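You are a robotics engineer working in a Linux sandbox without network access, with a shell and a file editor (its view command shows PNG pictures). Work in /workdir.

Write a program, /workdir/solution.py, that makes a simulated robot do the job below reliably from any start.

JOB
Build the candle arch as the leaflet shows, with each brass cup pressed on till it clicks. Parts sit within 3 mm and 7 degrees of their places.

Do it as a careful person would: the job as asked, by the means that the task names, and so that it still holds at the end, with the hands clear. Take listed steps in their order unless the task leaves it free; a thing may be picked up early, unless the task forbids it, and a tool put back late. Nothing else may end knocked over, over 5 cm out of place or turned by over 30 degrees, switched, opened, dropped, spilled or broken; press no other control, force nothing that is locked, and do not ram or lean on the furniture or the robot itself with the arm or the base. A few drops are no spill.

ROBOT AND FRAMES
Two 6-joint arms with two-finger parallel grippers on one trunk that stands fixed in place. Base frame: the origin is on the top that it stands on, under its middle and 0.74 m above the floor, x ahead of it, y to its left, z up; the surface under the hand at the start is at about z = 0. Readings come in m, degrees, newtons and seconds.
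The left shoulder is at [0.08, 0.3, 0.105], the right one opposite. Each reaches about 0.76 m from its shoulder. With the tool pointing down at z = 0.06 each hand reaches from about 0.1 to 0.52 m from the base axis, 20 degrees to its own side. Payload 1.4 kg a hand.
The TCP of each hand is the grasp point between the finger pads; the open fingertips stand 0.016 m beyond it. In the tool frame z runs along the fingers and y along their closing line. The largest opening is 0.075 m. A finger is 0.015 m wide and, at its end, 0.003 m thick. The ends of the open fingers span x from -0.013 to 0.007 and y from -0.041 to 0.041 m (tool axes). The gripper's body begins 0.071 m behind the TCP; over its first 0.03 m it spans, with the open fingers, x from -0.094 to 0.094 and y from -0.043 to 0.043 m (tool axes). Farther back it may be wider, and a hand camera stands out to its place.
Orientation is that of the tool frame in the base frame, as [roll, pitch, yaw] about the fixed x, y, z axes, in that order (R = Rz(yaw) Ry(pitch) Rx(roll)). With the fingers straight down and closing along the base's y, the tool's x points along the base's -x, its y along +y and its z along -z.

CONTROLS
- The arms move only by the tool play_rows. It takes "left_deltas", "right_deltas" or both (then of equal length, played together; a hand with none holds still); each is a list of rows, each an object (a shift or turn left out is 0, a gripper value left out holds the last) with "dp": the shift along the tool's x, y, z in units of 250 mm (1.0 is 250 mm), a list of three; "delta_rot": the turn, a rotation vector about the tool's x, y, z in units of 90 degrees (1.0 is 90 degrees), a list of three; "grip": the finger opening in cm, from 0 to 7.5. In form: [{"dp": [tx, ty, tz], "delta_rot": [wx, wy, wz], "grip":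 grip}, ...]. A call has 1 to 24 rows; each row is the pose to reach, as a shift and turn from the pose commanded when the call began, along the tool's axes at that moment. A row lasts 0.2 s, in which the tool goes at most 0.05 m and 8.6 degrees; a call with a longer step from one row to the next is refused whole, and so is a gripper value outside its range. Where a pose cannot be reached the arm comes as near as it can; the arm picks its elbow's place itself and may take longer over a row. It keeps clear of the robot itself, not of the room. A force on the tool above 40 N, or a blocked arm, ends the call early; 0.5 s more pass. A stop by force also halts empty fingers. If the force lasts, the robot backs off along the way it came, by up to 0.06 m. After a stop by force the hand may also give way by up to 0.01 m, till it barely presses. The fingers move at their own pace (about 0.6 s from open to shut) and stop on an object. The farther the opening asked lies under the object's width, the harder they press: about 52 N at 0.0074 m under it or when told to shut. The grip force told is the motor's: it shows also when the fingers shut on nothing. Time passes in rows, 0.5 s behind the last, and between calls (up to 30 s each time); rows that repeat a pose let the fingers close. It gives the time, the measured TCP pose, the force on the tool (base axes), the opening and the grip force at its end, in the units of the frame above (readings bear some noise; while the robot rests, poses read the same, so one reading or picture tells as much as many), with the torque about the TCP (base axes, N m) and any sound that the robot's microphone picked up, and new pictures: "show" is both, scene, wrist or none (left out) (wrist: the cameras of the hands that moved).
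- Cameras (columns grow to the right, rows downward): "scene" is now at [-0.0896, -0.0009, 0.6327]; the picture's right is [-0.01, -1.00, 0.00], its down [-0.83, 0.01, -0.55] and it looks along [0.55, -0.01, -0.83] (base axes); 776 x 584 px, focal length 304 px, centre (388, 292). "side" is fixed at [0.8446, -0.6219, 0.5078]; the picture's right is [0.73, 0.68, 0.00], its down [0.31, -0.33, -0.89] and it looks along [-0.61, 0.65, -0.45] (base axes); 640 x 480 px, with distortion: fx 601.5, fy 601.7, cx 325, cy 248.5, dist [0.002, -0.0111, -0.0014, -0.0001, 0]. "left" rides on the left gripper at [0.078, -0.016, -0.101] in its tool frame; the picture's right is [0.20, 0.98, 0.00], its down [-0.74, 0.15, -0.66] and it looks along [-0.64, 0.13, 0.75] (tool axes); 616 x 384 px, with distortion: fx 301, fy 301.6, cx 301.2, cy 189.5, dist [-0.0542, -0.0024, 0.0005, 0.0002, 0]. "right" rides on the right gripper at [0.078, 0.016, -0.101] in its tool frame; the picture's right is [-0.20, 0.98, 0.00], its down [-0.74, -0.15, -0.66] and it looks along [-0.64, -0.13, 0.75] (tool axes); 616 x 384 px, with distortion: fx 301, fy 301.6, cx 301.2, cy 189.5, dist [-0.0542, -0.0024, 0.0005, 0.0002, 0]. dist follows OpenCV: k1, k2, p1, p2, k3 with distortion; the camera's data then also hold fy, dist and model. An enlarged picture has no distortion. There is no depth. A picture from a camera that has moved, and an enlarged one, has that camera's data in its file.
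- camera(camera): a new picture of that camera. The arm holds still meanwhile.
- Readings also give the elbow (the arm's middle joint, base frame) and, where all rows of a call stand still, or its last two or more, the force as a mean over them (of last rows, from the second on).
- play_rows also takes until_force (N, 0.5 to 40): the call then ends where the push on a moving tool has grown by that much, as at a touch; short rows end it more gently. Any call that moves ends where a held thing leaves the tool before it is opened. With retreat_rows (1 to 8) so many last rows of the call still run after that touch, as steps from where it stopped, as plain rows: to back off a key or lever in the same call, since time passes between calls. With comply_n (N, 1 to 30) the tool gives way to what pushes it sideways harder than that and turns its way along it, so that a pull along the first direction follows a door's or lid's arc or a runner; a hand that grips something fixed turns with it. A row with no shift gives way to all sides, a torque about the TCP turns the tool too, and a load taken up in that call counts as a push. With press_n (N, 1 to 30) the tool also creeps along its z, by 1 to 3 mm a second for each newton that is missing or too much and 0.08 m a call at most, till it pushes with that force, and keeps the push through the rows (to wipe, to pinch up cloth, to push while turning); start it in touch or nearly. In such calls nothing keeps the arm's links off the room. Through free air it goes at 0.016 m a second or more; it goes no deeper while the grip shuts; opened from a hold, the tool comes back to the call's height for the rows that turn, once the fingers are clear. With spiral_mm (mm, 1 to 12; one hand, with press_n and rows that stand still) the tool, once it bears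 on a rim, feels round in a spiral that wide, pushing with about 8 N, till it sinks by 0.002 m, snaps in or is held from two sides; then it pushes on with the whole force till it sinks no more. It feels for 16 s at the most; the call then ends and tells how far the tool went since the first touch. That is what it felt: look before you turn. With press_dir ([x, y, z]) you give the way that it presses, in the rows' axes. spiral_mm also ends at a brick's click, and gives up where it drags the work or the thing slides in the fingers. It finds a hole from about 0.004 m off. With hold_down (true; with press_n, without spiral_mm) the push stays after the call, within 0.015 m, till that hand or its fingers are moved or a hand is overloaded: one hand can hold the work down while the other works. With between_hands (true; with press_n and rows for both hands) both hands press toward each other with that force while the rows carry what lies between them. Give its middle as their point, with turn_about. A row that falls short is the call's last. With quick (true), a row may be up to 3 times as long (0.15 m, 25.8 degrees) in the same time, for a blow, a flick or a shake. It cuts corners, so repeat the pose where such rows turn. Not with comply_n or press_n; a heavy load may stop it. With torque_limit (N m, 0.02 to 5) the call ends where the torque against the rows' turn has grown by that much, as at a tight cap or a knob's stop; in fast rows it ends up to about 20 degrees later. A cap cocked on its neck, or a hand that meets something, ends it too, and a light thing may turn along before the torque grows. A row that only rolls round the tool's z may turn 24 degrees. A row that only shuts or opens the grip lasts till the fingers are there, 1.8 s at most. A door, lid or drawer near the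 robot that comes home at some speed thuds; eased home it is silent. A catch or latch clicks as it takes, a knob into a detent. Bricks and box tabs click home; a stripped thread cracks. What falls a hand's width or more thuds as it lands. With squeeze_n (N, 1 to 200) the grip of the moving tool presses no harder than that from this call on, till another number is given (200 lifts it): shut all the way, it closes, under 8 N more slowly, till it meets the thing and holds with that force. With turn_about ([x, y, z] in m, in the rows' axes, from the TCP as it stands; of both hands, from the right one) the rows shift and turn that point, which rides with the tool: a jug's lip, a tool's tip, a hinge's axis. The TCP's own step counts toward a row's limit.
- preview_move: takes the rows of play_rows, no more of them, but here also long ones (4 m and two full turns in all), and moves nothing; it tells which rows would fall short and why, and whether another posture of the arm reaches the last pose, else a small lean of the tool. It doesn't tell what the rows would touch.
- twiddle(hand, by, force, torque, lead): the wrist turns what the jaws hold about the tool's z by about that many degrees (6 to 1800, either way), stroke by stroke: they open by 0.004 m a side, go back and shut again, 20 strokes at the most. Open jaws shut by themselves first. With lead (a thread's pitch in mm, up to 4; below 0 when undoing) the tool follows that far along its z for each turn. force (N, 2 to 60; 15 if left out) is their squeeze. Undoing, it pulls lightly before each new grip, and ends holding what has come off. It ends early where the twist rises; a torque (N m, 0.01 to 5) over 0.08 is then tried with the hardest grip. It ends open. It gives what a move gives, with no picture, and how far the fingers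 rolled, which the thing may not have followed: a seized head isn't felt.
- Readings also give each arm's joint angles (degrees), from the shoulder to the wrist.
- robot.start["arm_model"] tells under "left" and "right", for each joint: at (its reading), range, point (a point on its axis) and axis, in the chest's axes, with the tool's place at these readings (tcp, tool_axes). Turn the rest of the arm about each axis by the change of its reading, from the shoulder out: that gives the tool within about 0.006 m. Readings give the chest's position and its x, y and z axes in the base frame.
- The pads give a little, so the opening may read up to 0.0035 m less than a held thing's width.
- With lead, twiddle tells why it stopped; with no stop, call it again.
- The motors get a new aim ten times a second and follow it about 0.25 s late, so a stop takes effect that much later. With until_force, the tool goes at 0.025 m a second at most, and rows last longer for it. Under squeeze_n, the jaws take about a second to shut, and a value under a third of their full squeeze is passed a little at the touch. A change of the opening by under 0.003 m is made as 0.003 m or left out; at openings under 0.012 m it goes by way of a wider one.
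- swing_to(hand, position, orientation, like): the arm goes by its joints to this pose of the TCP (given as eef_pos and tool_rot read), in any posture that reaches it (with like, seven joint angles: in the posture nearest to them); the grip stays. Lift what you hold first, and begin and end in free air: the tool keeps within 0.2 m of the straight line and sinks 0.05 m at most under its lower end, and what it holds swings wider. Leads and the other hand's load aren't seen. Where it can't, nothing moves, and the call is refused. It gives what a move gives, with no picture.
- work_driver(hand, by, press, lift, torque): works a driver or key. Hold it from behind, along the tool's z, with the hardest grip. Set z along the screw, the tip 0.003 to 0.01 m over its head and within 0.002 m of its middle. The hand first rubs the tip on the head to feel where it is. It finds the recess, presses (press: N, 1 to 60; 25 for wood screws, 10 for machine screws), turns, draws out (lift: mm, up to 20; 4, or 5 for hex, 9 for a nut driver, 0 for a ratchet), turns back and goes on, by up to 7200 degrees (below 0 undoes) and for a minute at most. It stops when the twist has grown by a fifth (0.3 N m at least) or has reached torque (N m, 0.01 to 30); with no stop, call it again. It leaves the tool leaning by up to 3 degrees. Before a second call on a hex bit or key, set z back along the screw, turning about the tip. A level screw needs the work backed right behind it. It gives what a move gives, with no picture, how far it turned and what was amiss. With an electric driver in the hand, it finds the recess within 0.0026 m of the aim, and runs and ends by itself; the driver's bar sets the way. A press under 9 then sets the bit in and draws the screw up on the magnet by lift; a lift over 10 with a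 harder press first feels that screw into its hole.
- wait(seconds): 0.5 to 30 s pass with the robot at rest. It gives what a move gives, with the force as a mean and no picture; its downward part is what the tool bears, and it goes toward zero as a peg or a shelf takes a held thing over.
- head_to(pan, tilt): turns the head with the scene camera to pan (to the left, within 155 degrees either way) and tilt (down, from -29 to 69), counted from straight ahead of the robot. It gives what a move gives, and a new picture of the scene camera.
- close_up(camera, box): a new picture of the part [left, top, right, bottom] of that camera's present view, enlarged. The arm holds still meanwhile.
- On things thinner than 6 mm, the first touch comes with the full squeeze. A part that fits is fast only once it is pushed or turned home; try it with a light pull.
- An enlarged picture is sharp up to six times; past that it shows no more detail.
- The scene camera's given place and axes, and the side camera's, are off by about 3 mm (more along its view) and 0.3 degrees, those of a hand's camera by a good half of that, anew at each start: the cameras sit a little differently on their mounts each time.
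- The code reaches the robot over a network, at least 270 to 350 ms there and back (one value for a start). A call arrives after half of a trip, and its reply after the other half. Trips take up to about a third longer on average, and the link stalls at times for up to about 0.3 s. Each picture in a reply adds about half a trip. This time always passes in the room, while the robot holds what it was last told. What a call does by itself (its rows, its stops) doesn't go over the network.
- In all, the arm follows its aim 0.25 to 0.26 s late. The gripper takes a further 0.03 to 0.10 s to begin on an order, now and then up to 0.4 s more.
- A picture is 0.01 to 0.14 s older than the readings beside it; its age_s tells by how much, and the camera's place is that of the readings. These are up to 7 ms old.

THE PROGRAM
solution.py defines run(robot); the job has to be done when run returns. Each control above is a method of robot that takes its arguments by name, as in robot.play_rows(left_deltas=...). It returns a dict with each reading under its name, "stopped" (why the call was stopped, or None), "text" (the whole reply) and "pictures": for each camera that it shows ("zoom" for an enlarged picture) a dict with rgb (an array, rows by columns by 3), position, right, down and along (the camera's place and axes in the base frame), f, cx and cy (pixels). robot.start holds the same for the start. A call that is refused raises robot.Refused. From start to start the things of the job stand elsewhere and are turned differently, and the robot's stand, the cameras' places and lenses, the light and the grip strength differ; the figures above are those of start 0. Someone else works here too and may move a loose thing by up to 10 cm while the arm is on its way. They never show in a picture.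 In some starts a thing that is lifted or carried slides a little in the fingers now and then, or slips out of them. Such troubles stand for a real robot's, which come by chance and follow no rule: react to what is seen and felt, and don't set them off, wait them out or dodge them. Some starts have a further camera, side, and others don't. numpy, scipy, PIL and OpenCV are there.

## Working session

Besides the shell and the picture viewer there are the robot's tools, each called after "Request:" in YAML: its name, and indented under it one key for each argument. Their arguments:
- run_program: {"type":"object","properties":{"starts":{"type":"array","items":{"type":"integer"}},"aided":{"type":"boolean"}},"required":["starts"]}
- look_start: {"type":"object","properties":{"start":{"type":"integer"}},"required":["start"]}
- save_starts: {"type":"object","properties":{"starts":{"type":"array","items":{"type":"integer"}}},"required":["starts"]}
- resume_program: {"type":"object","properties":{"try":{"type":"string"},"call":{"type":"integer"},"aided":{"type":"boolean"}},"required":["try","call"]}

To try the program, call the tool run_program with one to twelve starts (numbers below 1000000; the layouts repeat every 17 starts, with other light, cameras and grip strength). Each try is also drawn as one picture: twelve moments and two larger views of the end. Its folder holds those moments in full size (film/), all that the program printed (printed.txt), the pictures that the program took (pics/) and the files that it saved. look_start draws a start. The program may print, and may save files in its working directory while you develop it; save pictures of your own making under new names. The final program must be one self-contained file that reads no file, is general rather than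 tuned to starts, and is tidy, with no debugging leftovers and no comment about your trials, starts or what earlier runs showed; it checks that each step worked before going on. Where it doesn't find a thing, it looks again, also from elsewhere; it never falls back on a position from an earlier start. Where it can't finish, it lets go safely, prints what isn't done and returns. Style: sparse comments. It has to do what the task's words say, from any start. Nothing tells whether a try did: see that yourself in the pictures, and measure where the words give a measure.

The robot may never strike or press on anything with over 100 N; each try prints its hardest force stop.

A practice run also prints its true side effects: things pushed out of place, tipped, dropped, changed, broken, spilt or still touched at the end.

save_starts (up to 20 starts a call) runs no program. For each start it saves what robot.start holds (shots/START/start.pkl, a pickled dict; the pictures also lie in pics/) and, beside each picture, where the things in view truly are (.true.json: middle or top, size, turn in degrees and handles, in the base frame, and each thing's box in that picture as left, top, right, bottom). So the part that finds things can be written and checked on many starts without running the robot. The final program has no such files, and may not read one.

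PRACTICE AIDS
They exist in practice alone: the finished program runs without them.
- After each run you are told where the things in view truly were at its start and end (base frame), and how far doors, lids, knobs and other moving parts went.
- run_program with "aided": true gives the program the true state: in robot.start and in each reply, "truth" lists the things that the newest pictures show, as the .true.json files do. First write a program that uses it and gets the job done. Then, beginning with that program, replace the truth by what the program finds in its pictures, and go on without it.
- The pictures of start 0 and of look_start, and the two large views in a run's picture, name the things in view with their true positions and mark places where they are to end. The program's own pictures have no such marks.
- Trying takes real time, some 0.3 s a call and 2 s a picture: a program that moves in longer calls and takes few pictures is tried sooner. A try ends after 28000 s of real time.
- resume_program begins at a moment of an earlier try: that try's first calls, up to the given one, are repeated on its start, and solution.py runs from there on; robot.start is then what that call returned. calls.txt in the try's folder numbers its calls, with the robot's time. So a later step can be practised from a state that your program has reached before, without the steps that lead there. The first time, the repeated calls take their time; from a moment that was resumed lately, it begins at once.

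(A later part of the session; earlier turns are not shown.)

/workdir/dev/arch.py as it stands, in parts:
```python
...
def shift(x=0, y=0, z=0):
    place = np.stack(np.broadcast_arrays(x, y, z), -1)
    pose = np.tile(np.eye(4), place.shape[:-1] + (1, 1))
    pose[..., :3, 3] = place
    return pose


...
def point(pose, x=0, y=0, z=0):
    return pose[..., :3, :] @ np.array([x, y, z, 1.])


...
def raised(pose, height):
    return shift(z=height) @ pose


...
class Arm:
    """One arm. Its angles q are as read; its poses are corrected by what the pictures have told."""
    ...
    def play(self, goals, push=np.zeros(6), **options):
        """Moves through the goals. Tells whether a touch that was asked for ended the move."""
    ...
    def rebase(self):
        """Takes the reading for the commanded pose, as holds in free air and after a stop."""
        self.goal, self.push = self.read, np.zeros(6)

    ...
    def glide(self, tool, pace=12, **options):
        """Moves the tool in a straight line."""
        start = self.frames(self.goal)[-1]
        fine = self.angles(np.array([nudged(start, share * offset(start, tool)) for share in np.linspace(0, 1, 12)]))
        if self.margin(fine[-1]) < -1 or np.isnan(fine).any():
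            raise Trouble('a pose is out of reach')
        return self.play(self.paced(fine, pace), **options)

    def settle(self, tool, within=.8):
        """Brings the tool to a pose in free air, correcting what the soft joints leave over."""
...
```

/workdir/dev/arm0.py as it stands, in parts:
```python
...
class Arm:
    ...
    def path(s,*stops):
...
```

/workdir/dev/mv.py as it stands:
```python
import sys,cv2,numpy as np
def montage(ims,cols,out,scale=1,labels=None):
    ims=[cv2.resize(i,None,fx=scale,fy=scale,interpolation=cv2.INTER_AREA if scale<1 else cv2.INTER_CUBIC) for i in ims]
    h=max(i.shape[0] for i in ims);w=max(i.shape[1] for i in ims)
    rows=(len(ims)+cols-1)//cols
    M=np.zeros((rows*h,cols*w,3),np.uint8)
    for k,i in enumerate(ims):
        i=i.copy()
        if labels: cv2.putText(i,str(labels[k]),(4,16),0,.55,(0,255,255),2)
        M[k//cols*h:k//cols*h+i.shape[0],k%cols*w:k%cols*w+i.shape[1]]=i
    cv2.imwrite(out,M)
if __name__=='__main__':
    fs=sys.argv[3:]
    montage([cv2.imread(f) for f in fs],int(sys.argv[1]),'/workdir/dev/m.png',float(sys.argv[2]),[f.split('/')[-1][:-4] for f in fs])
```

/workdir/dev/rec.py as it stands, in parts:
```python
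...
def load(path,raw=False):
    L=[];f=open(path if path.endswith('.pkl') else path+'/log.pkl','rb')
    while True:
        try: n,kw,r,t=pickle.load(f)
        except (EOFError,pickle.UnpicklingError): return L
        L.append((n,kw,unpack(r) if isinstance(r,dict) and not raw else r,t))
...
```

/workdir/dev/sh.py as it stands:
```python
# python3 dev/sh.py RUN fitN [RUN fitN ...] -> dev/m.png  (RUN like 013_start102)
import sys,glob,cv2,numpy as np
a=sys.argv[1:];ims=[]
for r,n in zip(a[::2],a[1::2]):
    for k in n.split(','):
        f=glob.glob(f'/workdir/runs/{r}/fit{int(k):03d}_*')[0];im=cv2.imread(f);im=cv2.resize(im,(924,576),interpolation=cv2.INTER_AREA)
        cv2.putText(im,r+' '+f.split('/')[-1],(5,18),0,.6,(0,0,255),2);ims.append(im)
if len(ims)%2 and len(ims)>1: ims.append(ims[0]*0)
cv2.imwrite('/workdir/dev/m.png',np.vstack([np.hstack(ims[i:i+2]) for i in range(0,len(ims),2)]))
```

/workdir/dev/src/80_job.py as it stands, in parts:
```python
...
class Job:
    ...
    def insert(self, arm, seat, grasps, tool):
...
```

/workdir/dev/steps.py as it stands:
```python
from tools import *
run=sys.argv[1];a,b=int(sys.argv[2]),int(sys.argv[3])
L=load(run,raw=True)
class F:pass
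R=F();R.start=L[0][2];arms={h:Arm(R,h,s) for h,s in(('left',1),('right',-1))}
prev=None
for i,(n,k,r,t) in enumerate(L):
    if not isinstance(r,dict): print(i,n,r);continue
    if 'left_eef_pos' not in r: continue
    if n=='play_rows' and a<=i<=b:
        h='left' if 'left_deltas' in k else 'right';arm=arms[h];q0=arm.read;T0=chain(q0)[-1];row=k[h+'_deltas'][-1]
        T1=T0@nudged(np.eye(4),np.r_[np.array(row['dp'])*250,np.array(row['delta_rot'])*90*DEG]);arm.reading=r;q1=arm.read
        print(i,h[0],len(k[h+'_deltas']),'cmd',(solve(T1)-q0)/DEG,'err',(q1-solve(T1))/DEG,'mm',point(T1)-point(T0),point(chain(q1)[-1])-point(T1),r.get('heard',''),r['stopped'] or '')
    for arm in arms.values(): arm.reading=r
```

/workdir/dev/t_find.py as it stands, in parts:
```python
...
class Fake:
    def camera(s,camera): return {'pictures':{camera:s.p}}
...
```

View /workdir/dev/m.png

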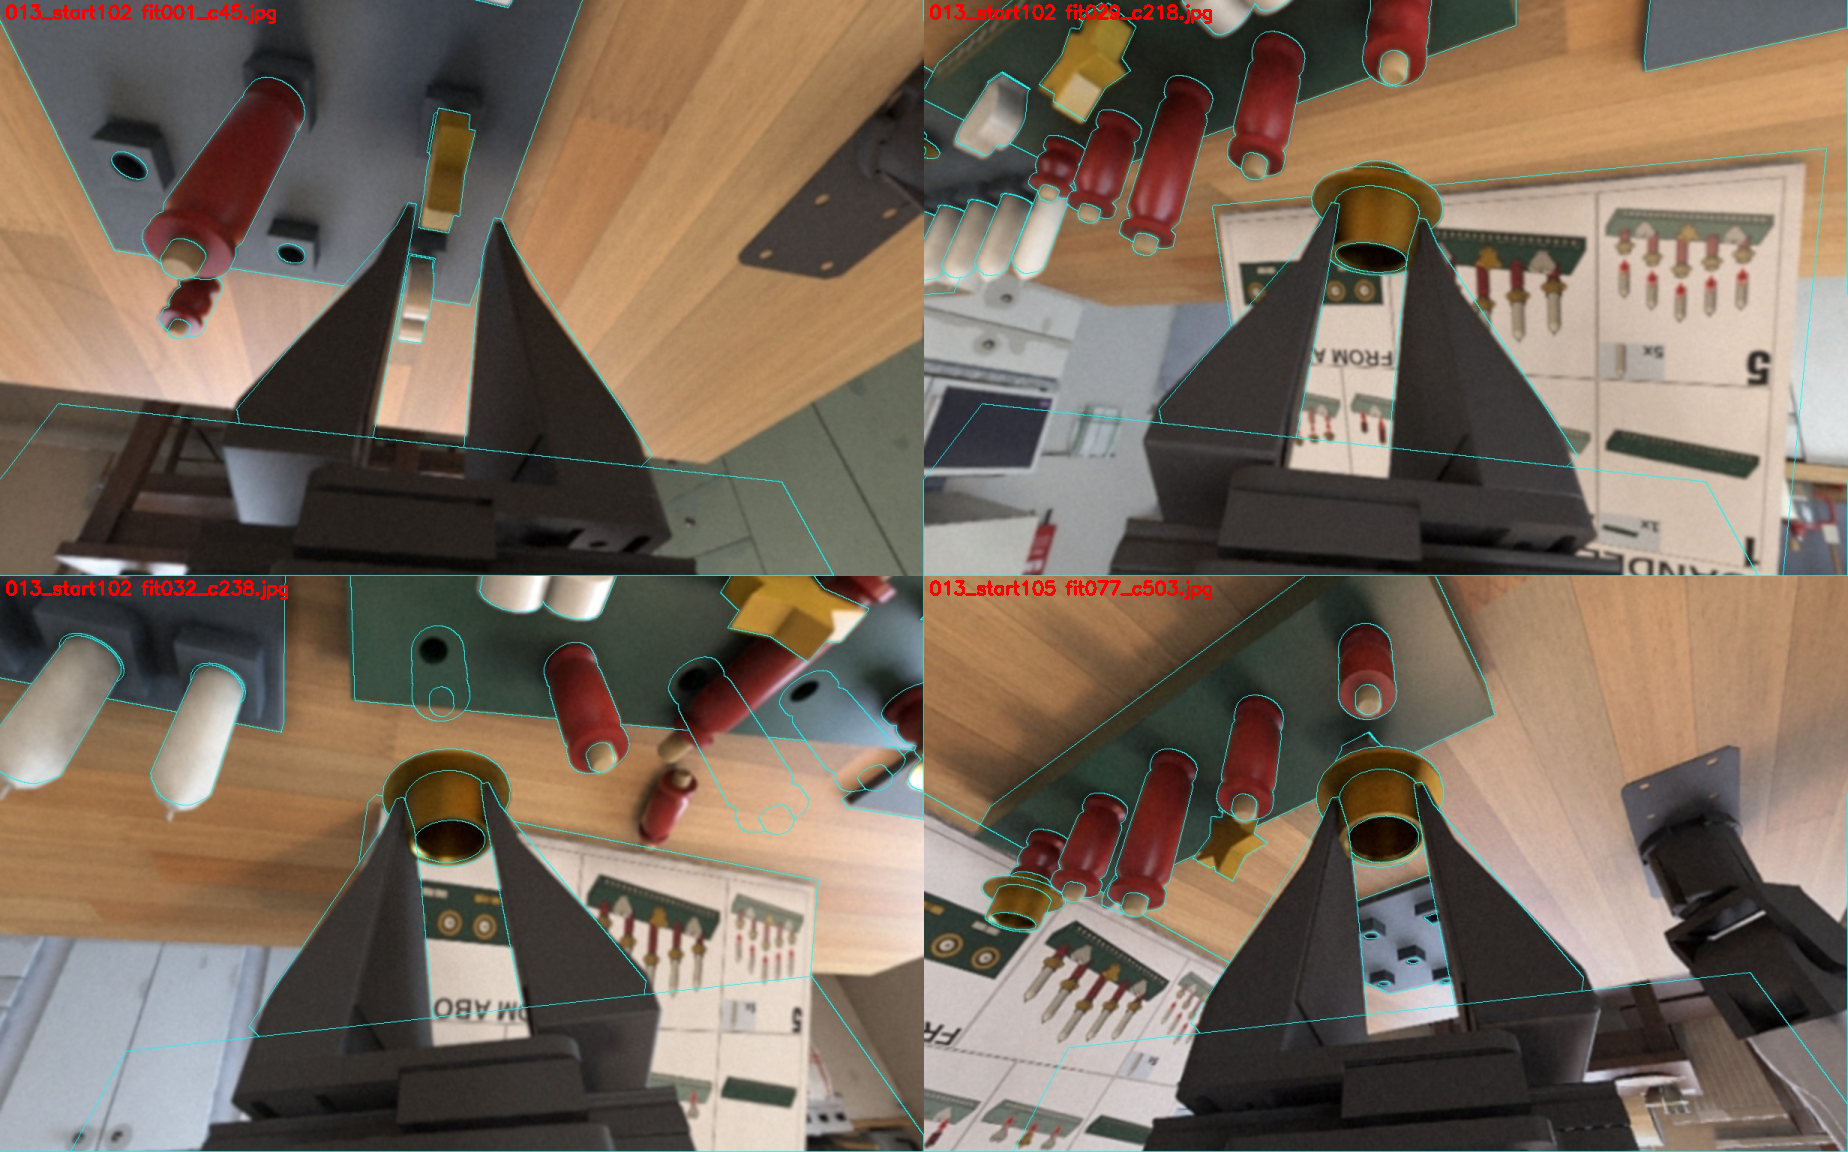

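```bash
cd /workdir && python3 dev/sh.py 013_start102 30,27 013_start108 69,70; sed -n '218,232p' runs/013_start102/calls.txt | cut -c1-150; python3 dev/steps.py runs/013_start102 217 230 | cut -c1-220
```

```text
218 438.0 s camera
219 440.1 s play_rows
220 442.3 s play_rows
221 444.2 s play_rows
222 445.7 s play_rows
223 447.7 s play_rows
224 449.2 s play_rows
225 450.6 s play_rows
226 451.0 s camera
227 459.1 s play_rows
228 460.7 s play_rows
229 466.4 s play_rows
230 467.9 s play_rows
231 468.2 s camera
232 469.6 s play_rows
217 l 15 cmd [ 39.11 -48.4   52.43  -3.91  -3.49   6.55] err [ 0.15  0.14 -0.96  0.84 -0.02  0.26] mm [ 76.78 335.09  49.49] [1.02 0.61 3.61]  
219 l 4 cmd [ 0.06 -0.36  8.78 -9.09 -0.14  0.04] err [-0.18  0.26 -0.07  0.07  0.27 -0.16] mm [ -1.64   0.8  -36.07] [-0.16 -0.3  -1.13]  
220 l 7 cmd [-0.24  0.83  2.85 -3.42  0.59 -0.48] err [ 0.3  -0.44 -1.19  1.16 -0.54  0.53] mm [ -0.23   0.09 -15.99] [ 1.43 -0.09  7.59] thud stopped in row 7 (left hand): the force on the tool changed by as much as was
221 l 4 cmd [-0.01  0.9   0.84  2.89  0.37  0.  ] err [-0.36 -0.22 -1.01 -2.91 -0.19 -0.21] mm [-13.83   8.27 -13.56] [ 13.63 -10.17  10.86]  
222 l 3 cmd [-0.01  0.52  0.39  1.56  0.19  0.01] err [ 0.1  -0.21 -0.11 -1.75 -0.16 -0.16] mm [-7.18  4.32 -7.24] [ 6.78 -3.52  4.24] snap 
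223 l 6 cmd [ 0.04 -1.55 -1.03 -4.53 -0.54 -0.02] err [0.27 1.   0.83 4.28 0.31 0.08] mm [ 19.45 -11.62  22.76] [-17.05  11.72 -18.26]  
224 l 2 cmd [-0. -0.  0. -0.  0.  0.] err [-0.25 -0.07 -0.02  0.07  0.33 -0.04] mm [-0.  0.  0.] [-0.4 -0.4  0.4]  
225 l 3 cmd [ 0.92 -4.92 -2.82  7.83 -0.96  0.89] err [-0.21  0.21 -0.31  0.46  0.42 -0.26] mm [-15.02  11.11  30.66] [-0.48  0.09  0.04]  
227 l 24 cmd [142.95  16.55 -53.1   37.66   3.11  -4.59] err [-0.46  0.77 -0.38 -0.34  0.05  0.06] mm [-429.38  453.57  153.34] [ 0.48  4.93 -1.94]  
228 l 4 cmd [18.89  8.39 -3.85  0.74  0.11 -0.18] err [-0.37 -0.53  0.61 -0.16  0.11 -0.07] mm [-111.94  -47.22  -31.5 ] [2.84 0.22 0.4 ]  
229 r 24 cmd [148.78 -21.67  38.52 -11.95  -1.58   1.53] err [-0.24 -0.11 -0.02  0.23  0.37 -0.58] mm [540.79 323.97 -65.81] [-0.89 -0.77  0.41]  
230 r 3 cmd [  0.17   8.16  17.28 -15.71  -2.25   2.2 ] err [ 0.08  0.27 -0.6   0.43 -0.06  0.33] mm [  -2.51   -4.69 -113.35] [1.01 0.69 1.35]  
```

View /workdir/dev/m.png

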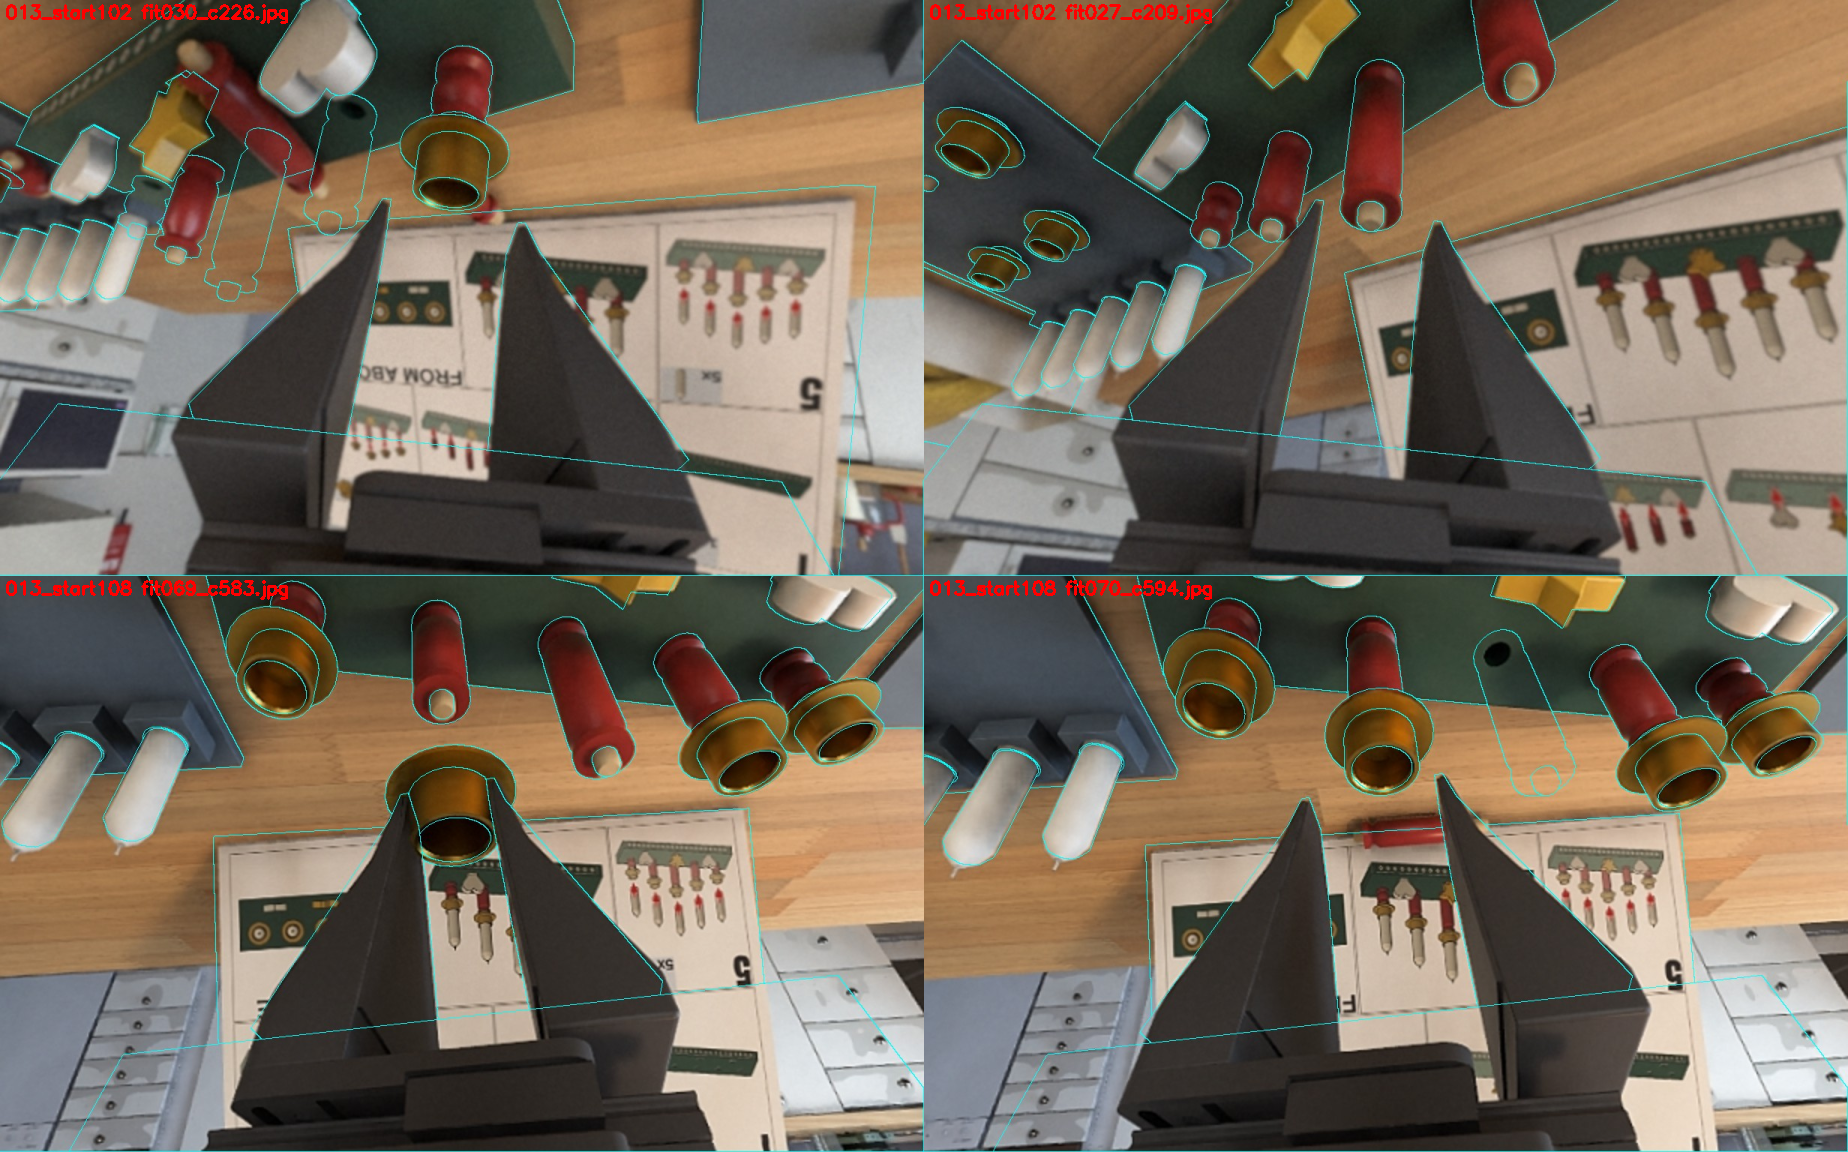

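```bash
cd /workdir && f=runs/013_start109/printed.txt; sed -n '296,312p' $f | grep -v -E "travel|^review|^fixture" | cut -c1-170; python3 - <<'E'
import sys;sys.path.insert(0,'dev')
from tools import *
for run in ('109','102','108','104'):
    L=load('runs/013_start'+run,raw=True)
    for i,(n,k,r,t) in enumerate(L):
        if isinstance(r,dict) and (r.get('heard')=='thud' or r.get('stopped') and 'limit' in r['stopped']):
            print(run,i,{a:b for a,b in k.items() if 'deltas' not in a},len(k.get('left_deltas',k.get('right_deltas'))),r['time']-L[i-1][2]['time'])
            print(r['text'][:900].replace('\n',' | ') if run=='109' else '')
E
```

```text
pick cup [351.9 -64.7  22. ] moved [ 0.7  0.9 -0.1] share 0.67 120 q [-52.  38. -25.  61.   3. -10.]
  gap 24.1 miss [-1.2  0.  -1. ] force [-0.2 -1.2  3.4]
  hold tight 0.59 57.0 [-0.6  0.1 -1.1  0.1 -0.3  0. ] wide 0.63 61.0 [-0.4  0.1 -1.4  0.2 -2.6  0. ]
    [fit039 call 281]
insert cup share 0.6 0.76 0.86 hold [-0.6  0.1 -1.1  0.  -0.   0. ] foot [ 0.1 -1. ] owner [-0.   0.2] q [-19.  -1.   8.  67.   0.  -0.]
  above [-0.4  0.2 10.5]
  !! None stopped in row 5 (left hand): the force on the tool passed its limit at 79 N (the readings are from after the stop); the commanded pose is now the measured one
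  down True [ 1.7 -0.9  6.3] [2.1 0.4 3. ]
  hold tight 0.51 48.0 [1.1 0.  1.4 0.1 0.3 0. ] wide 0.5 47.0 [1.5 0.1 1.1 0.1 0.8 0. ]
    [fit040 call 288]
insert cup share 0.53 0.89 0.34 hold [1.1 0.  1.5 0.  0.5 0. ] foot [-0.  -0.9] owner [1.5 0.1] q [-19.  -0.   8.  66.   1.  -1.]
  above [ 0.8 -0.5 10.8]
  down True [ 0.6 -0.4  2.2] [-0.3  0.  -0.1]
  press 15 [-0.5 -0.6  0.6] [ 1.3 -0.4 13. ]
  !! snap None
  press 23 [-1.8 -0.6 -0.9] [ 0.1  0.3 18.6]
109 286 {'until_force': 7} 7 1.7999999999999545
time: 571.8 | left_eef_pos: [0.3363, 0.2048, 0.1198] | left_tool_rot: [179.0, 16.0, 161.5] | left_wrist_force: [0.2, 0.4, 1.8] | left_wrist_torque: [0.01, 0.0, 0.0] | left_finger_gap: 0.0241 | left_grip_force: 59.9 | left_joint angles: [19.6, -0.9, 0.0, 106.0, 58.8, 91.3, 1.1] | left_elbow: [0.075, 0.2949, 0.3689] | right_eef_pos: [-0.2046, -0.5629, 0.2504] | right_tool_rot: [179.6, 25.3, 44.6] | right_wrist_force: [-0.7, 0.3, 0.2] | right_wrist_torque: [-0.01, -0.01, 0.0] | right_finger_gap: 0.0384 | right_grip_force: 0.0 | right_joint angles: [-135.3, 16.0, 0.0, 57.4, 81.4, 89.6, 0.0] | right_elbow: [-0.0061, -0.3651, 0.359] | left joints allow a turn about the tool's z of: [120.0, -120.0] | chest position: [0.0001, 0.0, 0.1052] | chest axes: [[1.0, 0.0, 0.0], [0.0, 1.0, 0.0], [0.0, 0.0, 1.0]] | head pan, tilt: [0.0, 57.1] | stops so far: 1, the hardest at 79 N | stopped in row 5 (left hand): the force on the tool passed its lim
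102 220 {'until_force': 7} 7 2.1999999999999886

108 588 {'until_force': 7} 7 2.2000000000000455

104 485 {} 2 1.099999999999909
```

```bash
cd /workdir && cp solution.py dev/wrapper.py && cat > solution.py <<'E'
import sys
sys.path.insert(0,'/workdir/dev')
import rec,numpy as np
np.set_printoptions(suppress=True,linewidth=200,precision=1,legacy='1.25')
def show(r):
    print(round(r['time'],1),np.array(r['left_eef_pos'])*1000,r['left_wrist_force'],r.get('heard'),(r['stopped'] or '')[:70])
    print('   ',' '.join(f"{t['name'][:4]}{np.round(np.array(t['centre'])*1000).astype(int).tolist()}/{t['tilt']}" for t in r.get('truth',[]) if 'column' in t['name'] or 'foot' in t['name']))
def run(robot):
    L=rec.load('/workdir/runs/013_start102',raw=True)
    n,k,r,t=L[220]
    print(np.array([row['dp'] for row in k['left_deltas']])*250)
    show(robot.start)
    show(robot.play_rows(**k,show='scene'))
    show(robot.camera(camera='left'))
E
```

```text
(no output)
```

Request:
resume_program:
  try: "013_start102"
  call: 219
  aided: true

```text
start 102: the program crashed; ended at 443 s after 2 calls; force stops 0; side effects: arch cup0 is still touched; picture: runs/014_start102/film.png
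truly, at the start (base frame, m): candle arch foot middle [0.35, 0.021, 0.014], turned -85.0 degrees; short column middle [0.396, 0.473, 0.027], turned 143.0 degrees; medium column middle [0.328, 0.192, 0.029], turned 3.0 degrees; tall column middle [0.34, 0.345, 0.06], turned -90.0 degrees; medium column middle [0.367, 0.265, 0.047], turned 146.0 degrees; short column middle [0.239, 0.215, 0.027], turned 50.0 degrees; wooden heart middle [0.272, 0.425, 0.034], turned -90.0 degrees; wooden star middle [0.272, 0.345, 0.039], turned -90.0 degrees; wooden heart middle [0.272, 0.265, 0.034], turned -90.0 degrees; arch candle middle [0.422, -0.187, 0.052], turned -93.0 degrees; arch candle middle [0.419, -0.235, 0.052], turned -93.0 degrees; arch candle middle [0.417, -0.283, 0.052], turned -93.0 degrees; arch candle middle [0.414, -0.331, 0.052], turned -93.0 degrees; arch candle middle [0.412, -0.379, 0.052], turned -93.0 degrees; brass candle cup middle [0.279, -0.194, 0.022], turned -93.0 degrees; brass candle cup middle [0.16, -0.371, 0.014], turned -97.0 degrees
truly, at the end (base frame, m): candle arch foot middle [0.351, 0.02, 0.014], turned -85.0 degrees; short column middle [0.378, -0.098, 0.039], turned 65.0 degrees; medium column middle [0.373, -0.038, 0.051], turned 51.0 degrees; tall column middle [0.367, 0.022, 0.064], turned -145.0 degrees; medium column middle [0.362, 0.082, 0.051], turned 119.0 degrees; short column middle [0.357, 0.141, 0.039], turned 44.0 degrees; wooden heart middle [0.316, 0.108, 0.04], turned 94.0 degrees; wooden star middle [0.324, 0.018, 0.045], turned 95.0 degrees; wooden heart middle [0.332, -0.072, 0.04], turned -85.0 degrees; arch candle middle [0.422, -0.187, 0.052], turned -93.0 degrees; arch candle middle [0.419, -0.235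, 0.052], turned -93.0 degrees; arch candle middle [0.417, -0.283, 0.052], turned -93.0 degrees; arch candle middle [0.414, -0.331, 0.052], turned -93.0 degrees; arch candle middle [0.412, -0.379, 0.052], turned -93.0 degrees; brass candle cup middle [0.357, 0.141, 0.073], turned -61.0 degrees; brass candle cup middle [0.16, -0.371, 0.014], turned -97.0 degrees
[[ 1.3  0.3  1.9]
 [ 2.5  0.2  3.9]
 [ 3.7  0.2  5.8]
 [ 4.9  0.2  7.7]
 [ 6.1  0.1  9.6]
 [ 7.3  0.1 11.6]
 [ 8.6  0.  13.5]]
440.1 [350.2 144.5 101.1] [0.3, -0.2, 1.3] None 
    cand[351, 20, 14]/0 shor[378, -98, 39]/0 medi[373, -38, 51]/0 tall[367, 22, 64]/0 medi[362, 82, 51]/0 shor[357, 141, 39]/0
442.4 [352.1 143.2  91.9] [0.0, 0.9, 0.3] None stopped in row 7 (left hand): the force on the tool changed by as much
    cand[351, 20, 14]/0 shor[378, -98, 39]/0 medi[373, -38, 51]/0 tall[367, 22, 64]/0 medi[362, 82, 51]/0 shor[357, 141, 39]/0
Traceback (most recent call last):
  File "solution.py", line 14, in run
    show(robot.camera(camera='left'))
    ~~~~^^^^^^^^^^^^^^^^^^^^^^^^^^^^^
  File "solution.py", line 6, in show
    print(round(r['time'],1),np.array(r['left_eef_pos'])*1000,r['left_wrist_force'],r.get('heard'),(r['stopped'] or '')[:70])
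                ~^^^^^^^^
KeyError: 'time'
```

```bash
cd /workdir && cat > solution.py <<'E'
import sys
sys.path.insert(0,'/workdir/dev')
import rec,numpy as np
from arch import *
np.set_printoptions(suppress=True,linewidth=200,precision=1,legacy='1.25')
def state(r): return [(t['name'][:4],*np.round(np.array(t['centre'])*1000).astype(int).tolist(),t['yaw'],t['tilt']) for t in r.get('truth',[]) if 'column' in t['name'] or 'foot' in t['name']]
def run(robot):
    L=rec.load('/workdir/runs/013_start102',raw=True)
    class F:pass
    R=F();R.start=L[0][2]
    arm=Arm(R,'left',1);arm.robot=robot;arm.reading=robot.start;arm.rebase();arm.opening=0
    T=arm.tool;rng=np.random.default_rng(1);last=state(robot.camera(camera='scene'));f=open('dbg.txt','w',buffering=1)
    for i in range(50):
        d=rng.uniform(-1.5,1.5,2)
        arm.settle(shift(*d)@T,.7);a=point(arm.tool)-point(T)
        arm.glide(raised(arm.tool,-15),pace=2.5,until_force=7)
        r=arm.reading;b=point(arm.tool)-point(T)
        arm.rebase();arm.glide(raised(arm.tool,-b[2]))
        s=state(robot.camera(camera='scene'))
        ch=[y for x,y in zip(last,s) if max(abs(np.array(x[1:])-y[1:]))>1.5];last=s
        print(i,a,b,r.get('heard',''),(r['stopped'] or '')[11:70] if 'asked' not in (r['stopped'] or '') else 'touch',ch,file=f)
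        if r.get('heard')=='snap': break
E
```

```text
(no output)
```

Request:
resume_program:
  try: "013_start102"
  call: 219
  aided: true

```text
start 102: the program ran to its end; ended at 754 s after 270 calls; force stops 2, the hardest at 40 N; side effects: arch cup0 is still touched; picture: runs/015_start102/film.png
truly, at the start (base frame, m): candle arch foot middle [0.35, 0.021, 0.014], turned -85.0 degrees; short column middle [0.396, 0.473, 0.027], turned 143.0 degrees; medium column middle [0.328, 0.192, 0.029], turned 3.0 degrees; tall column middle [0.34, 0.345, 0.06], turned -90.0 degrees; medium column middle [0.367, 0.265, 0.047], turned 146.0 degrees; short column middle [0.239, 0.215, 0.027], turned 50.0 degrees; wooden heart middle [0.272, 0.425, 0.034], turned -90.0 degrees; wooden star middle [0.272, 0.345, 0.039], turned -90.0 degrees; wooden heart middle [0.272, 0.265, 0.034], turned -90.0 degrees; arch candle middle [0.422, -0.187, 0.052], turned -93.0 degrees; arch candle middle [0.419, -0.235, 0.052], turned -93.0 degrees; arch candle middle [0.417, -0.283, 0.052], turned -93.0 degrees; arch candle middle [0.414, -0.331, 0.052], turned -93.0 degrees; arch candle middle [0.412, -0.379, 0.052], turned -93.0 degrees; brass candle cup middle [0.279, -0.194, 0.022], turned -93.0 degrees; brass candle cup middle [0.16, -0.371, 0.014], turned -97.0 degrees
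truly, at the end (base frame, m): candle arch foot middle [0.308, 0.055, 0.014], turned -69.0 degrees; short column middle [0.441, -0.059, 0.011], turned -10.0 degrees; medium column middle [0.345, 0.005, 0.051], turned 178.0 degrees; tall column middle [0.304, 0.026, 0.039], turned -38.0 degrees; medium column middle [0.302, 0.117, 0.051], turned 72.0 degrees; short column middle [0.28, 0.173, 0.039], turned -69.0 degrees; wooden heart middle [0.25, 0.129, 0.04], turned 111.0 degrees; wooden star middle [0.283, 0.045, 0.045], turned 111.0 degrees; wooden heart middle [0.314, -0.039, 0.04], turned -69.0 degrees; arch candle middle [0.422, -0.187, 0.052], turned -93.0 degrees; arch candle middle [0.419, -0.235, 0.052], turned -93.0 degrees; arch candle middle [0.417, -0.283, 0.052], turned -93.0 degrees; arch candle middle [0.414, -0.331, 0.052], turned -93.0 degrees; arch candle middle [0.412, -0.379, 0.052], turned -93.0 degrees; brass candle cup middle [0.354, 0.143, 0.082], turned -63.0 degrees; brass candle cup middle [0.16, -0.371, 0.014], turned -97.0 degrees
  !! None stopped in row 6 (left hand): the force on the tool passed its limit at 40 N (the readings are from after the stop); the commanded pose is now the measured one
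  !! None stopped in row 7 (left hand): the force on the tool passed its limit at 40 N (the readings are from after the stop); the commanded pose is now the measured one
```

```bash
cd /workdir && cut -c1-220 runs/015_start102/dbg.txt
```

```text
0 [0.7 1.2 0.3] [ 2.7  0.4 -9.3]  touch []
1 [-1.1  0.9  0.5] [-0.6 -0.2 -2.7]  touch []
2 [-0.9  0.1  0.5] [ 0.8 -0.8 -3. ]  touch []
3 [ 0.6  0.2 -1.1] [ 2.5 -1.2 -9. ]  touch []
4 [ 0.  -0.8 -0.7] [ 2.4 -1.5 -9. ]  touch []
5 [ 0.7 -0.1  0.3] [ 2.7 -1.8 -9.3]  touch []
6 [-0.5  0.3 -0.3] [ 0.9 -1.4 -3.1]  touch []
7 [-0.5  0.1 -0.1] [ 1.2 -0.8 -3.7]  touch []
8 [-1.1  0.2 -0.9] [ 1.5 -1.2 -3.7]  touch []
9 [-0.7 -0.7 -0.2] [ 1.9 -3.1 -9.1]  touch []
10 [ 0.6 -0.8  0.4] [ 3.4 -1.5 -9.2]  touch [('shor', 357, 141, 39, 34.0, 0)]
11 [ 0.3  1.8 -0.4] [ 3.6  0.2 -3.6]  touch [('shor', 357, 141, 39, 42.0, 0)]
12 [1.9 0.9 1.1] [  2.3  -0.8 -10.7]   [('shor', 357, 142, 39, 31.0, 0)]
13 [-1.1  0.8 -0.5] [ 0.1 -1.  -4. ]  touch []
14 [-1.2  1.5  0.6] [  1.1   0.  -10.2]  touch []
15 [-0.4 -1.6  0.3] [ 1.9 -2.3 -5.9]  touch []
16 [ 0.8  0.6 -0.2] [  3.6  -1.5 -10.1]  touch []
17 [0.9 1.  0.3] [  3.4  -0.7 -10.2]  touch [('shor', 357, 142, 39, 30.0, 0)]
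18 [-1.2 -0.1 -0.7] [ 2.3 -2.1 -3.5]  touch [('shor', 357, 142, 39, 27.0, 0)]
19 [-0.2 -0.8 -0.6] [  3.1  -1.9 -10. ]  touch [('shor', 357, 142, 39, 24.0, 0)]
20 [ 0.3  0.6 -0.5] [  3.2  -2.3 -10.3]  touch []
21 [ 1.2 -1.1 -0.3] [  3.9  -1.8 -10.1]  touch []
22 [ 0.8 -0.5 -1. ] [  3.3  -2.2 -10.1]  touch [('shor', 357, 141, 39, 21.0, 0)]
23 [-0.4  0.6 -0.2] [ 2.9 -0.4 -3.9]  touch [('shor', 357, 142, 39, 19.0, 0)]
24 [-1.5  0.7  1.3] [  1.1  -1.2 -11.2]   []
25 [ 0.5  1.  -0.1] [  1.8   0.1 -11.3]  touch [('shor', 357, 142, 39, 31.0, 0)]
26 [-0.4  1.2 -0. ] [  2.1   0.5 -11.4]  touch []
27 [-0.9 -1.5 -0.4] [ 2.6 -3.4 -5.3]  touch []
28 [1.2 0.8 0.1] [  1.7  -0.2 -11.3]  touch []
29 [ 1.4 -0.4  0.4] [  1.8  -1.3 -11.5]  touch []
30 [-0.8 -1.4 -0.3] [  1.5  -1.5 -11.4]  touch []
31 [0.5 0.2 1. ] [  2.    0.4 -11.9]   []
32 [ 1.  -0.7  0.6] [  1.4  -1.3 -11.6]  touch []
33 [-0.6  0.8  0.4] [ 0.2 -0.7 -5.5]  touch [('shor', 357, 142, 39, 34.0, 0)]
34 [0.4 0.5 0.4] [  1.   -1.3 -12.1]   []
35 [-1.5 -0.3  0.1] [  1.2  -2.3 -11.6]  touch [('shor', 357, 142, 39, 50.0, 0)]
36 [ 1.3 -0.1  0.8] [  1.8  -0.7 -11.9]   []
37 [ 0.4 -1.6  0.2] [  1.4  -2.2 -11.5]  touch []
38 [ 0.3  1.7 -0.1] [-0.1  1.  -4.9]  touch [('shor', 356, 142, 39, 51.0, 0)]
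39 [1.6 1.2 1.1] [  2.4   0.3 -11.4]   [('shor', 357, 142, 39, 45.0, 0)]
40 [ 0.5 -0.8  1.3] [ 3.7 -3.3 -5.5]  row 6 (left hand): the force on the tool passed its limit a [('shor', 356, 141, 39, 57.0, 0)]
41 [ 0.9 -0.2  0.2] [ 5.4 -3.4 -9.8]   [('shor', 355, 143, 40, 53.0, 4)]
42 [ 0.8 -1.7 -0.4] [  6.9  -6.2 -10.7]   [('shor', 355, 142, 39, 54.0, 1)]
43 [ 1.1 -1.1 -0.1] [ 6.9 -4.3 -9.9]   [('shor', 355, 142, 39, 58.0, 3)]
44 [ 0.2 -1.2 -0.2] [  7.   -4.8 -10.6]   [('shor', 355, 142, 39, 56.0, 3)]
45 [ 0.6 -0.6 -0.2] [  6.5  -4.4 -10.1]   [('shor', 355, 143, 39, 58.0, 4)]
46 [-0.1 -1.3  1. ] [ 4.8 -3.6 -9.9]   [('cand', 346, 19, 14, -83.0, 0), ('medi', 370, -38, 51, 53.0, 0), ('tall', 363, 21, 64, -143.0, 0), ('medi', 356, 81, 51, 121.0, 0), ('shor', 344, 132, 41, 66.0, 3)]
47 [-0.3 -0.3  0.1] [  4.7  -2.5 -10. ]   [('shor', 343, 130, 41, 10.0, 13)]
48 [-0.3  1.2 -0.3] [  6.3   1.9 -12.2]  row 7 (left hand): the force on the tool passed its limit a [('cand', 308, 55, 14, -69.0, 0), ('shor', 458, -62, 11, -10.0, 90), ('medi', 345, 5, 51, 178.0, 0), ('tall', 304, 26, 
49 [0.1 0.3 0. ] [ -1.4  -0.7 -14.9]   [('shor', 441, -59, 11, -10.0, 90)]
```

```bash
cd /workdir
cat > solution.py <<'E'
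import sys
sys.path.insert(0,'/workdir/dev')
import rec,numpy as np
from arch import *
np.set_printoptions(suppress=True,linewidth=200,precision=1,legacy='1.25')
SQ=6
def state(r): return [(t['name'][:4],*np.round(np.array(t['centre'])*1000).astype(int).tolist(),t['yaw'],t['tilt']) for t in r.get('truth',[]) if 'column' in t['name'] or 'foot' in t['name']]
def cup(r): return [(*np.round(np.array(t['centre'])*1000).astype(int).tolist(),t['tilt']) for t in r.get('truth',[]) if 'cup' in t['name'] and t['centre'][2]>.05]
def run(robot):
    L=rec.load('/workdir/runs/013_start102',raw=True)
    class F:pass
    R=F();R.start=L[0][2]
    arm=Arm(R,'left',1);arm.robot=robot;arm.reading=robot.start;arm.rebase();arm.opening=0
    T=shift(1.5,-.7)@arm.tool;rng=np.random.default_rng(2);last=state(robot.camera(camera='scene'));f=open('dbg.txt','w',buffering=1)
    arm.play([arm.goal]*3,squeeze_n=SQ);print(arm.gap,arm.reading['left_grip_force'],file=f)
    for i in range(60):
        d=rng.uniform(-1.5,1.5,2)
        arm.settle(shift(*d)@T,.7);a=point(arm.tool)-point(T)
        arm.glide(raised(arm.tool,-7.5-a[2]),pace=1.5,until_force=5,show='scene')
        r=arm.reading;b=point(arm.tool)-point(T);s=state(r)
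        arm.rebase();arm.glide(raised(arm.tool,-b[2]))
        ch=[y for x,y in zip(last,s) if max(abs(np.array(x[1:])-y[1:]))>2.5];last=s
        print(i,a,b,r.get('heard',''),(r['stopped'] or '')[11:70] if 'asked' not in (r['stopped'] or '') else 'touch',cup(r),ch,file=f)
        if r.get('heard')=='snap' or not cup(r) or cup(r)[0][3]>12: break
E
```

```text
(no output)
```

Request:
resume_program:
  try: "013_start102"
  call: 219
  aided: true

```text
start 102: the program ran to its end; ended at 760 s after 236 calls; force stops 0; side effects: arch cup0 is still touched; picture: runs/016_start102/film.png
truly, at the start (base frame, m): candle arch foot middle [0.35, 0.021, 0.014], turned -85.0 degrees; short column middle [0.396, 0.473, 0.027], turned 143.0 degrees; medium column middle [0.328, 0.192, 0.029], turned 3.0 degrees; tall column middle [0.34, 0.345, 0.06], turned -90.0 degrees; medium column middle [0.367, 0.265, 0.047], turned 146.0 degrees; short column middle [0.239, 0.215, 0.027], turned 50.0 degrees; wooden heart middle [0.272, 0.425, 0.034], turned -90.0 degrees; wooden star middle [0.272, 0.345, 0.039], turned -90.0 degrees; wooden heart middle [0.272, 0.265, 0.034], turned -90.0 degrees; arch candle middle [0.422, -0.187, 0.052], turned -93.0 degrees; arch candle middle [0.419, -0.235, 0.052], turned -93.0 degrees; arch candle middle [0.417, -0.283, 0.052], turned -93.0 degrees; arch candle middle [0.414, -0.331, 0.052], turned -93.0 degrees; arch candle middle [0.412, -0.379, 0.052], turned -93.0 degrees; brass candle cup middle [0.279, -0.194, 0.022], turned -93.0 degrees; brass candle cup middle [0.16, -0.371, 0.014], turned -97.0 degrees
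truly, at the end (base frame, m): candle arch foot middle [0.27, 0.006, 0.014], turned -120.0 degrees; short column middle [0.215, -0.135, 0.039], turned -12.0 degrees; medium column middle [0.179, -0.155, 0.011], turned -146.0 degrees; tall column middle [0.447, 0.015, 0.011], turned -82.0 degrees; medium column middle [0.308, 0.026, 0.051], turned 116.0 degrees; short column middle [0.517, 0.064, 0.011], turned -5.0 degrees; wooden heart middle [0.296, 0.06, 0.034], turned 124.0 degrees; wooden star middle [0.247, 0.019, 0.047], turned 60.0 degrees; wooden heart middle [0.202, -0.058, 0.04], turned -120.0 degrees; arch candle middle [0.42, -0.191, 0.052], turned -92.0 degrees; arch candle middle [0.418, -0.239, 0.052], turned -92.0 degrees; arch candle middle [0.416, -0.286, 0.052], turned -92.0 degrees; arch candle middle [0.414, -0.334, 0.052], turned -92.0 degrees; arch candle middle [0.413, -0.382, 0.052], turned -92.0 degrees; brass candle cup middle [0.357, 0.142, 0.083], turned -61.0 degrees; brass candle cup middle [0.16, -0.371, 0.014], turned -97.0 degrees
  !! thud stopped in row 5 (left hand): the force on the tool changed by as much as was asked; the commanded pose now lies on the row's line, as far along as the tool got
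```

```bash
cd /workdir && cut -c1-150 $(ls -d runs/*_start102 | tail -1)/dbg.txt
```

```text
25.1 8.7
0 [-0.3 -0.6 -0.1] [-1.2 -1.3 -7.9]   [(356, 140, 74, 1)] []
1 [ 1.1 -1.7  1. ] [ 0.4 -0.6 -6. ]   [(358, 140, 76, 1)] [('shor', 357, 141, 39, 50.0, 1)]
2 [0.7 1.1 0.1] [ 0.3  2.2 -6.9]   [(357, 143, 75, 0)] []
3 [-0.4 -1.6  0.4] [-0.5 -2.9 -6.4]   [(357, 139, 75, 1)] []
4 [-1.3  0.4 -0.9] [-1.3 -0.1 -6.4]   [(357, 142, 75, 1)] []
5 [ 0.4 -0.5 -0.2] [ 1.4  0.4 -7.8]   [(358, 141, 74, 1)] []
6 [0.1 0.1 0.7] [-1.1  0.6 -8. ]   [(357, 142, 74, 1)] []
7 [-0.2 -0.2  0.3] [-0.4  0.4 -6.5]   [(357, 142, 75, 1)] []
8 [1.4 0.1 0.6] [ 1.5  1.2 -7.5]   [(359, 142, 75, 1)] []
9 [-0.3 -1.2  0.3] [-0.7 -1.  -7. ]   [(357, 141, 75, 0)] []
10 [0.1 0.1 0.8] [-0.7  0.1 -6.9]   [(357, 141, 75, 1)] []
11 [1.4 0.5 0.5] [ 2.   0.6 -7.9]   [(359, 141, 74, 1)] []
12 [-0.9  0.9 -0.8] [ 0.5 -0.6 -2.5]  touch [(358, 141, 79, 1)] []
13 [-0.2  1.2 -0.3] [-0.1  1.  -7.3]   [(358, 142, 75, 1)] [('shor', 357, 142, 39, 38.0, 1)]
14 [-1.  -0.9  0.7] [-1.4 -0.4 -6.9]   [(356, 141, 75, 1)] [('shor', 357, 141, 39, 41.0, 1)]
15 [-0.6  1.   0.5] [-0.5  1.7 -6.7]   [(357, 143, 75, 1)] []
16 [ 0.1  1.  -0.3] [-1.3  1.1 -8.6]   [(356, 142, 74, 0)] []
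17 [ 0.9 -0.3  0.6] [ 0.5 -0.8 -6.4]   [(358, 141, 76, 1)] []
18 [-0.1  0.5  0.2] [ 0.4  1.1 -5.6]   [(357, 142, 76, 1)] []
19 [ 0.8 -0.2 -0.2] [-0.4 -0.4 -7.1]   [(357, 141, 75, 1)] []
20 [ 0.9  0.4 -0.7] [ 0.3  0.3 -7.2]   [(357, 141, 75, 1)] []
21 [1.3 0.4 0. ] [ 0.6  0.7 -7.8]   [(358, 141, 74, 1)] []
22 [ 0.4 -0.8  0.5] [-0.5 -1.1 -7.4]   [(357, 141, 74, 0)] []
23 [ 0.5 -0.9 -0.3] [ 1.  -0.1 -7.9]   [(358, 141, 74, 0)] []
24 [-1.5 -1.5 -0.5] [ 0.6 -2.1 -3.3]  touch [(358, 139, 79, 1)] []
25 [ 0.7 -0.   0.5] [-0.4  0.5 -6.9]   [(357, 141, 75, 0)] []
26 [1.9 1.  0.6] [ 1.4  1.  -7.3]   [(358, 142, 75, 0)] []
27 [-0.5  1.  -0.5] [ 0.4  1.2 -2.9]  touch [(358, 142, 79, 0)] [('shor', 358, 141, 39, 46.0, 0)]
28 [0.4 0.2 0. ] [-0.8  0.3 -7.5]   [(357, 142, 75, 0)] []
29 [-0.4 -1.5  1.1] [-1.8 -1.9 -5.5]   [(356, 140, 77, 1)] []
30 [-1.7 -1.   0.6] [-2.6 -1.4 -7.1]   [(355, 141, 75, 1)] [('shor', 357, 141, 39, 44.0, 2)]
31 [-0.6 -1.3 -1.4] [-1.2 -1.4 -8.7]   [(357, 140, 74, 2)] []
32 [-1.2  1.   1.2] [-2.1  1.2 -7.4]   [(355, 142, 75, 2)] []
33 [-1.4  0.1 -0.5] [-2. -0. -8.]   [(356, 141, 74, 2)] [('shor', 357, 141, 39, 44.0, 1)]
34 [0.4 0.2 0.5] [ 0.   0.7 -7. ]   [(357, 142, 75, 2)] []
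35 [0.1 1.  0.6] [-1.1  2.  -8.1]   [(356, 143, 74, 1)] []
36 [ 0.6  0.1 -0.1] [ 0.1 -0.7 -6.5]   [(358, 141, 76, 2)] []
37 [0.9 0.4 0.3] [ 0.1  0.2 -7.4]   [(358, 142, 75, 2)] []
38 [ 1.9 -0.4  1.4] [ 1.7 -0.4 -6.9]   [(359, 140, 75, 2)] []
39 [ 0.1  0.4 -0.2] [-0.7  0.7 -7.8]   [(357, 143, 75, 1)] [('shor', 357, 142, 39, 34.0, 1)]
40 [-2.8 -0.6 -0.9] [-2.7 -0.8 -8.4]   [(355, 141, 74, 1)] []
41 [1.1 0.7 0.2] [ 3.7 -0.3 -3.7]  touch [(361, 141, 79, 3)] [('shor', 357, 141, 39, 36.0, 0)]
42 [-1.5 -0.6 -0.1] [ 2.  -1.9 -2.9]  touch [(359, 139, 80, 4)] [('shor', 359, 140, 40, 36.0, 6)]
43 [-2.   1.  -0.7] [-0.7 -0.2 -2.7]  touch [(356, 142, 80, 5)] [('shor', 358, 141, 39, 42.0, 4)]
44 [-1.1 -0.3  0.3] [ 0.7 -0.2 -3.4]   [(357, 141, 80, 4)] []
45 [ 1.2 -0.1 -0.4] [ 1.2  0.2 -7.8]   [(357, 142, 75, 5)] [('shor', 357, 142, 39, 45.0, 1)]
46 [-0.8 -1.1  0. ] [-0.1 -2.3 -3.1]  touch [(357, 140, 80, 5)] []
47 [-0.4 -0.8  0.1] [ 1.5 -1.2 -3.2]  touch [(359, 141, 80, 4)] [('shor', 351, 134, 40, 39.0, 2)]
48 [ 0.2 -1.   0.1] [ 1.2  1.4 -7.5]   [(358, 143, 77, 1)] []
49 [-1.5 -1.  -0.8] [-0.7 -0.1 -3.1] thud touch [(356, 142, 81, 4)] [('cand', 349, 1, 14, -82.0, 0), ('shor', 387, -125, 40, 160.0, 5), ('medi', 245, 
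50 [-1.2 -0.5 -1.1] [-1.8 -0.3 -7.9]   [(355, 142, 76, 5)] [('shor', 392, -123, 39, -112.0, 0), ('tall', 446, 15, 11, -82.0, 90), ('medi', 366, 51, 51
51 [-0.3 -1.5 -0.3] [-2.6 -1.4 -8.5]   [(354, 141, 76, 5)] [('cand', 331, -1, 14, -87.0, 0), ('shor', 361, -131, 39, -5.0, 1), ('medi', 352, 46, 51, 1
52 [0.8 1.2 0.5] [ 0.2  2.8 -7. ]   [(356, 144, 77, 5)] [('cand', 322, -3, 14, -92.0, 0), ('shor', 342, -138, 39, -20.0, 1), ('medi', 241, -126, 11, -
53 [-1.3 -1.4 -0.1] [-2.4 -2.8 -5.8]   [(354, 140, 78, 5)] [('cand', 314, -3, 14, -96.0, 0), ('shor', 323, -138, 39, -24.0, 0), ('medi', 205, -138, 11
54 [0.5 1.3 0.3] [ 1.1  1.2 -7. ]   [(357, 143, 77, 5)] [('cand', 308, -3, 14, -98.0, 0), ('shor', 313, -139, 39, -15.0, 1), ('medi', 337, 35, 51, 138
55 [-0.9 -0.8  0.6] [-1.6 -0.3 -7.7]   [(355, 142, 76, 4)] [('cand', 288, 0, 14, -108.0, 0), ('shor', 269, -136, 39, -26.0, 0), ('medi', 179, -155, 11
56 [ 0.1  0.  -0.1] [ 0.2 -0.6 -6.8]   [(356, 141, 78, 5)] [('shor', 266, -138, 39, -37.0, 0)]
57 [1.2 0.8 0.7] [ 0.8  1.2 -6.1]   [(357, 143, 78, 5)] [('cand', 280, 0, 15, -117.0, 1), ('shor', 236, -138, 40, -35.0, 2), ('medi', 319, 26, 52, 119
58 [ 0.5 -1.2 -0.6] [ 0.  -0.8 -6.8]   [(356, 141, 77, 5)] [('cand', 276, 3, 14, -121.0, 0), ('shor', 219, -136, 39, -39.0, 1), ('medi', 316, 24, 51, 
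59 [ 1.3  0.5 -0.5] [ 0.6  1.3 -8. ]   [(356, 142, 76, 5)] [('cand', 272, 5, 14, -120.0, 0), ('shor', 216, -136, 39, -13.0, 0), ('medi', 311, 25, 51, 
```

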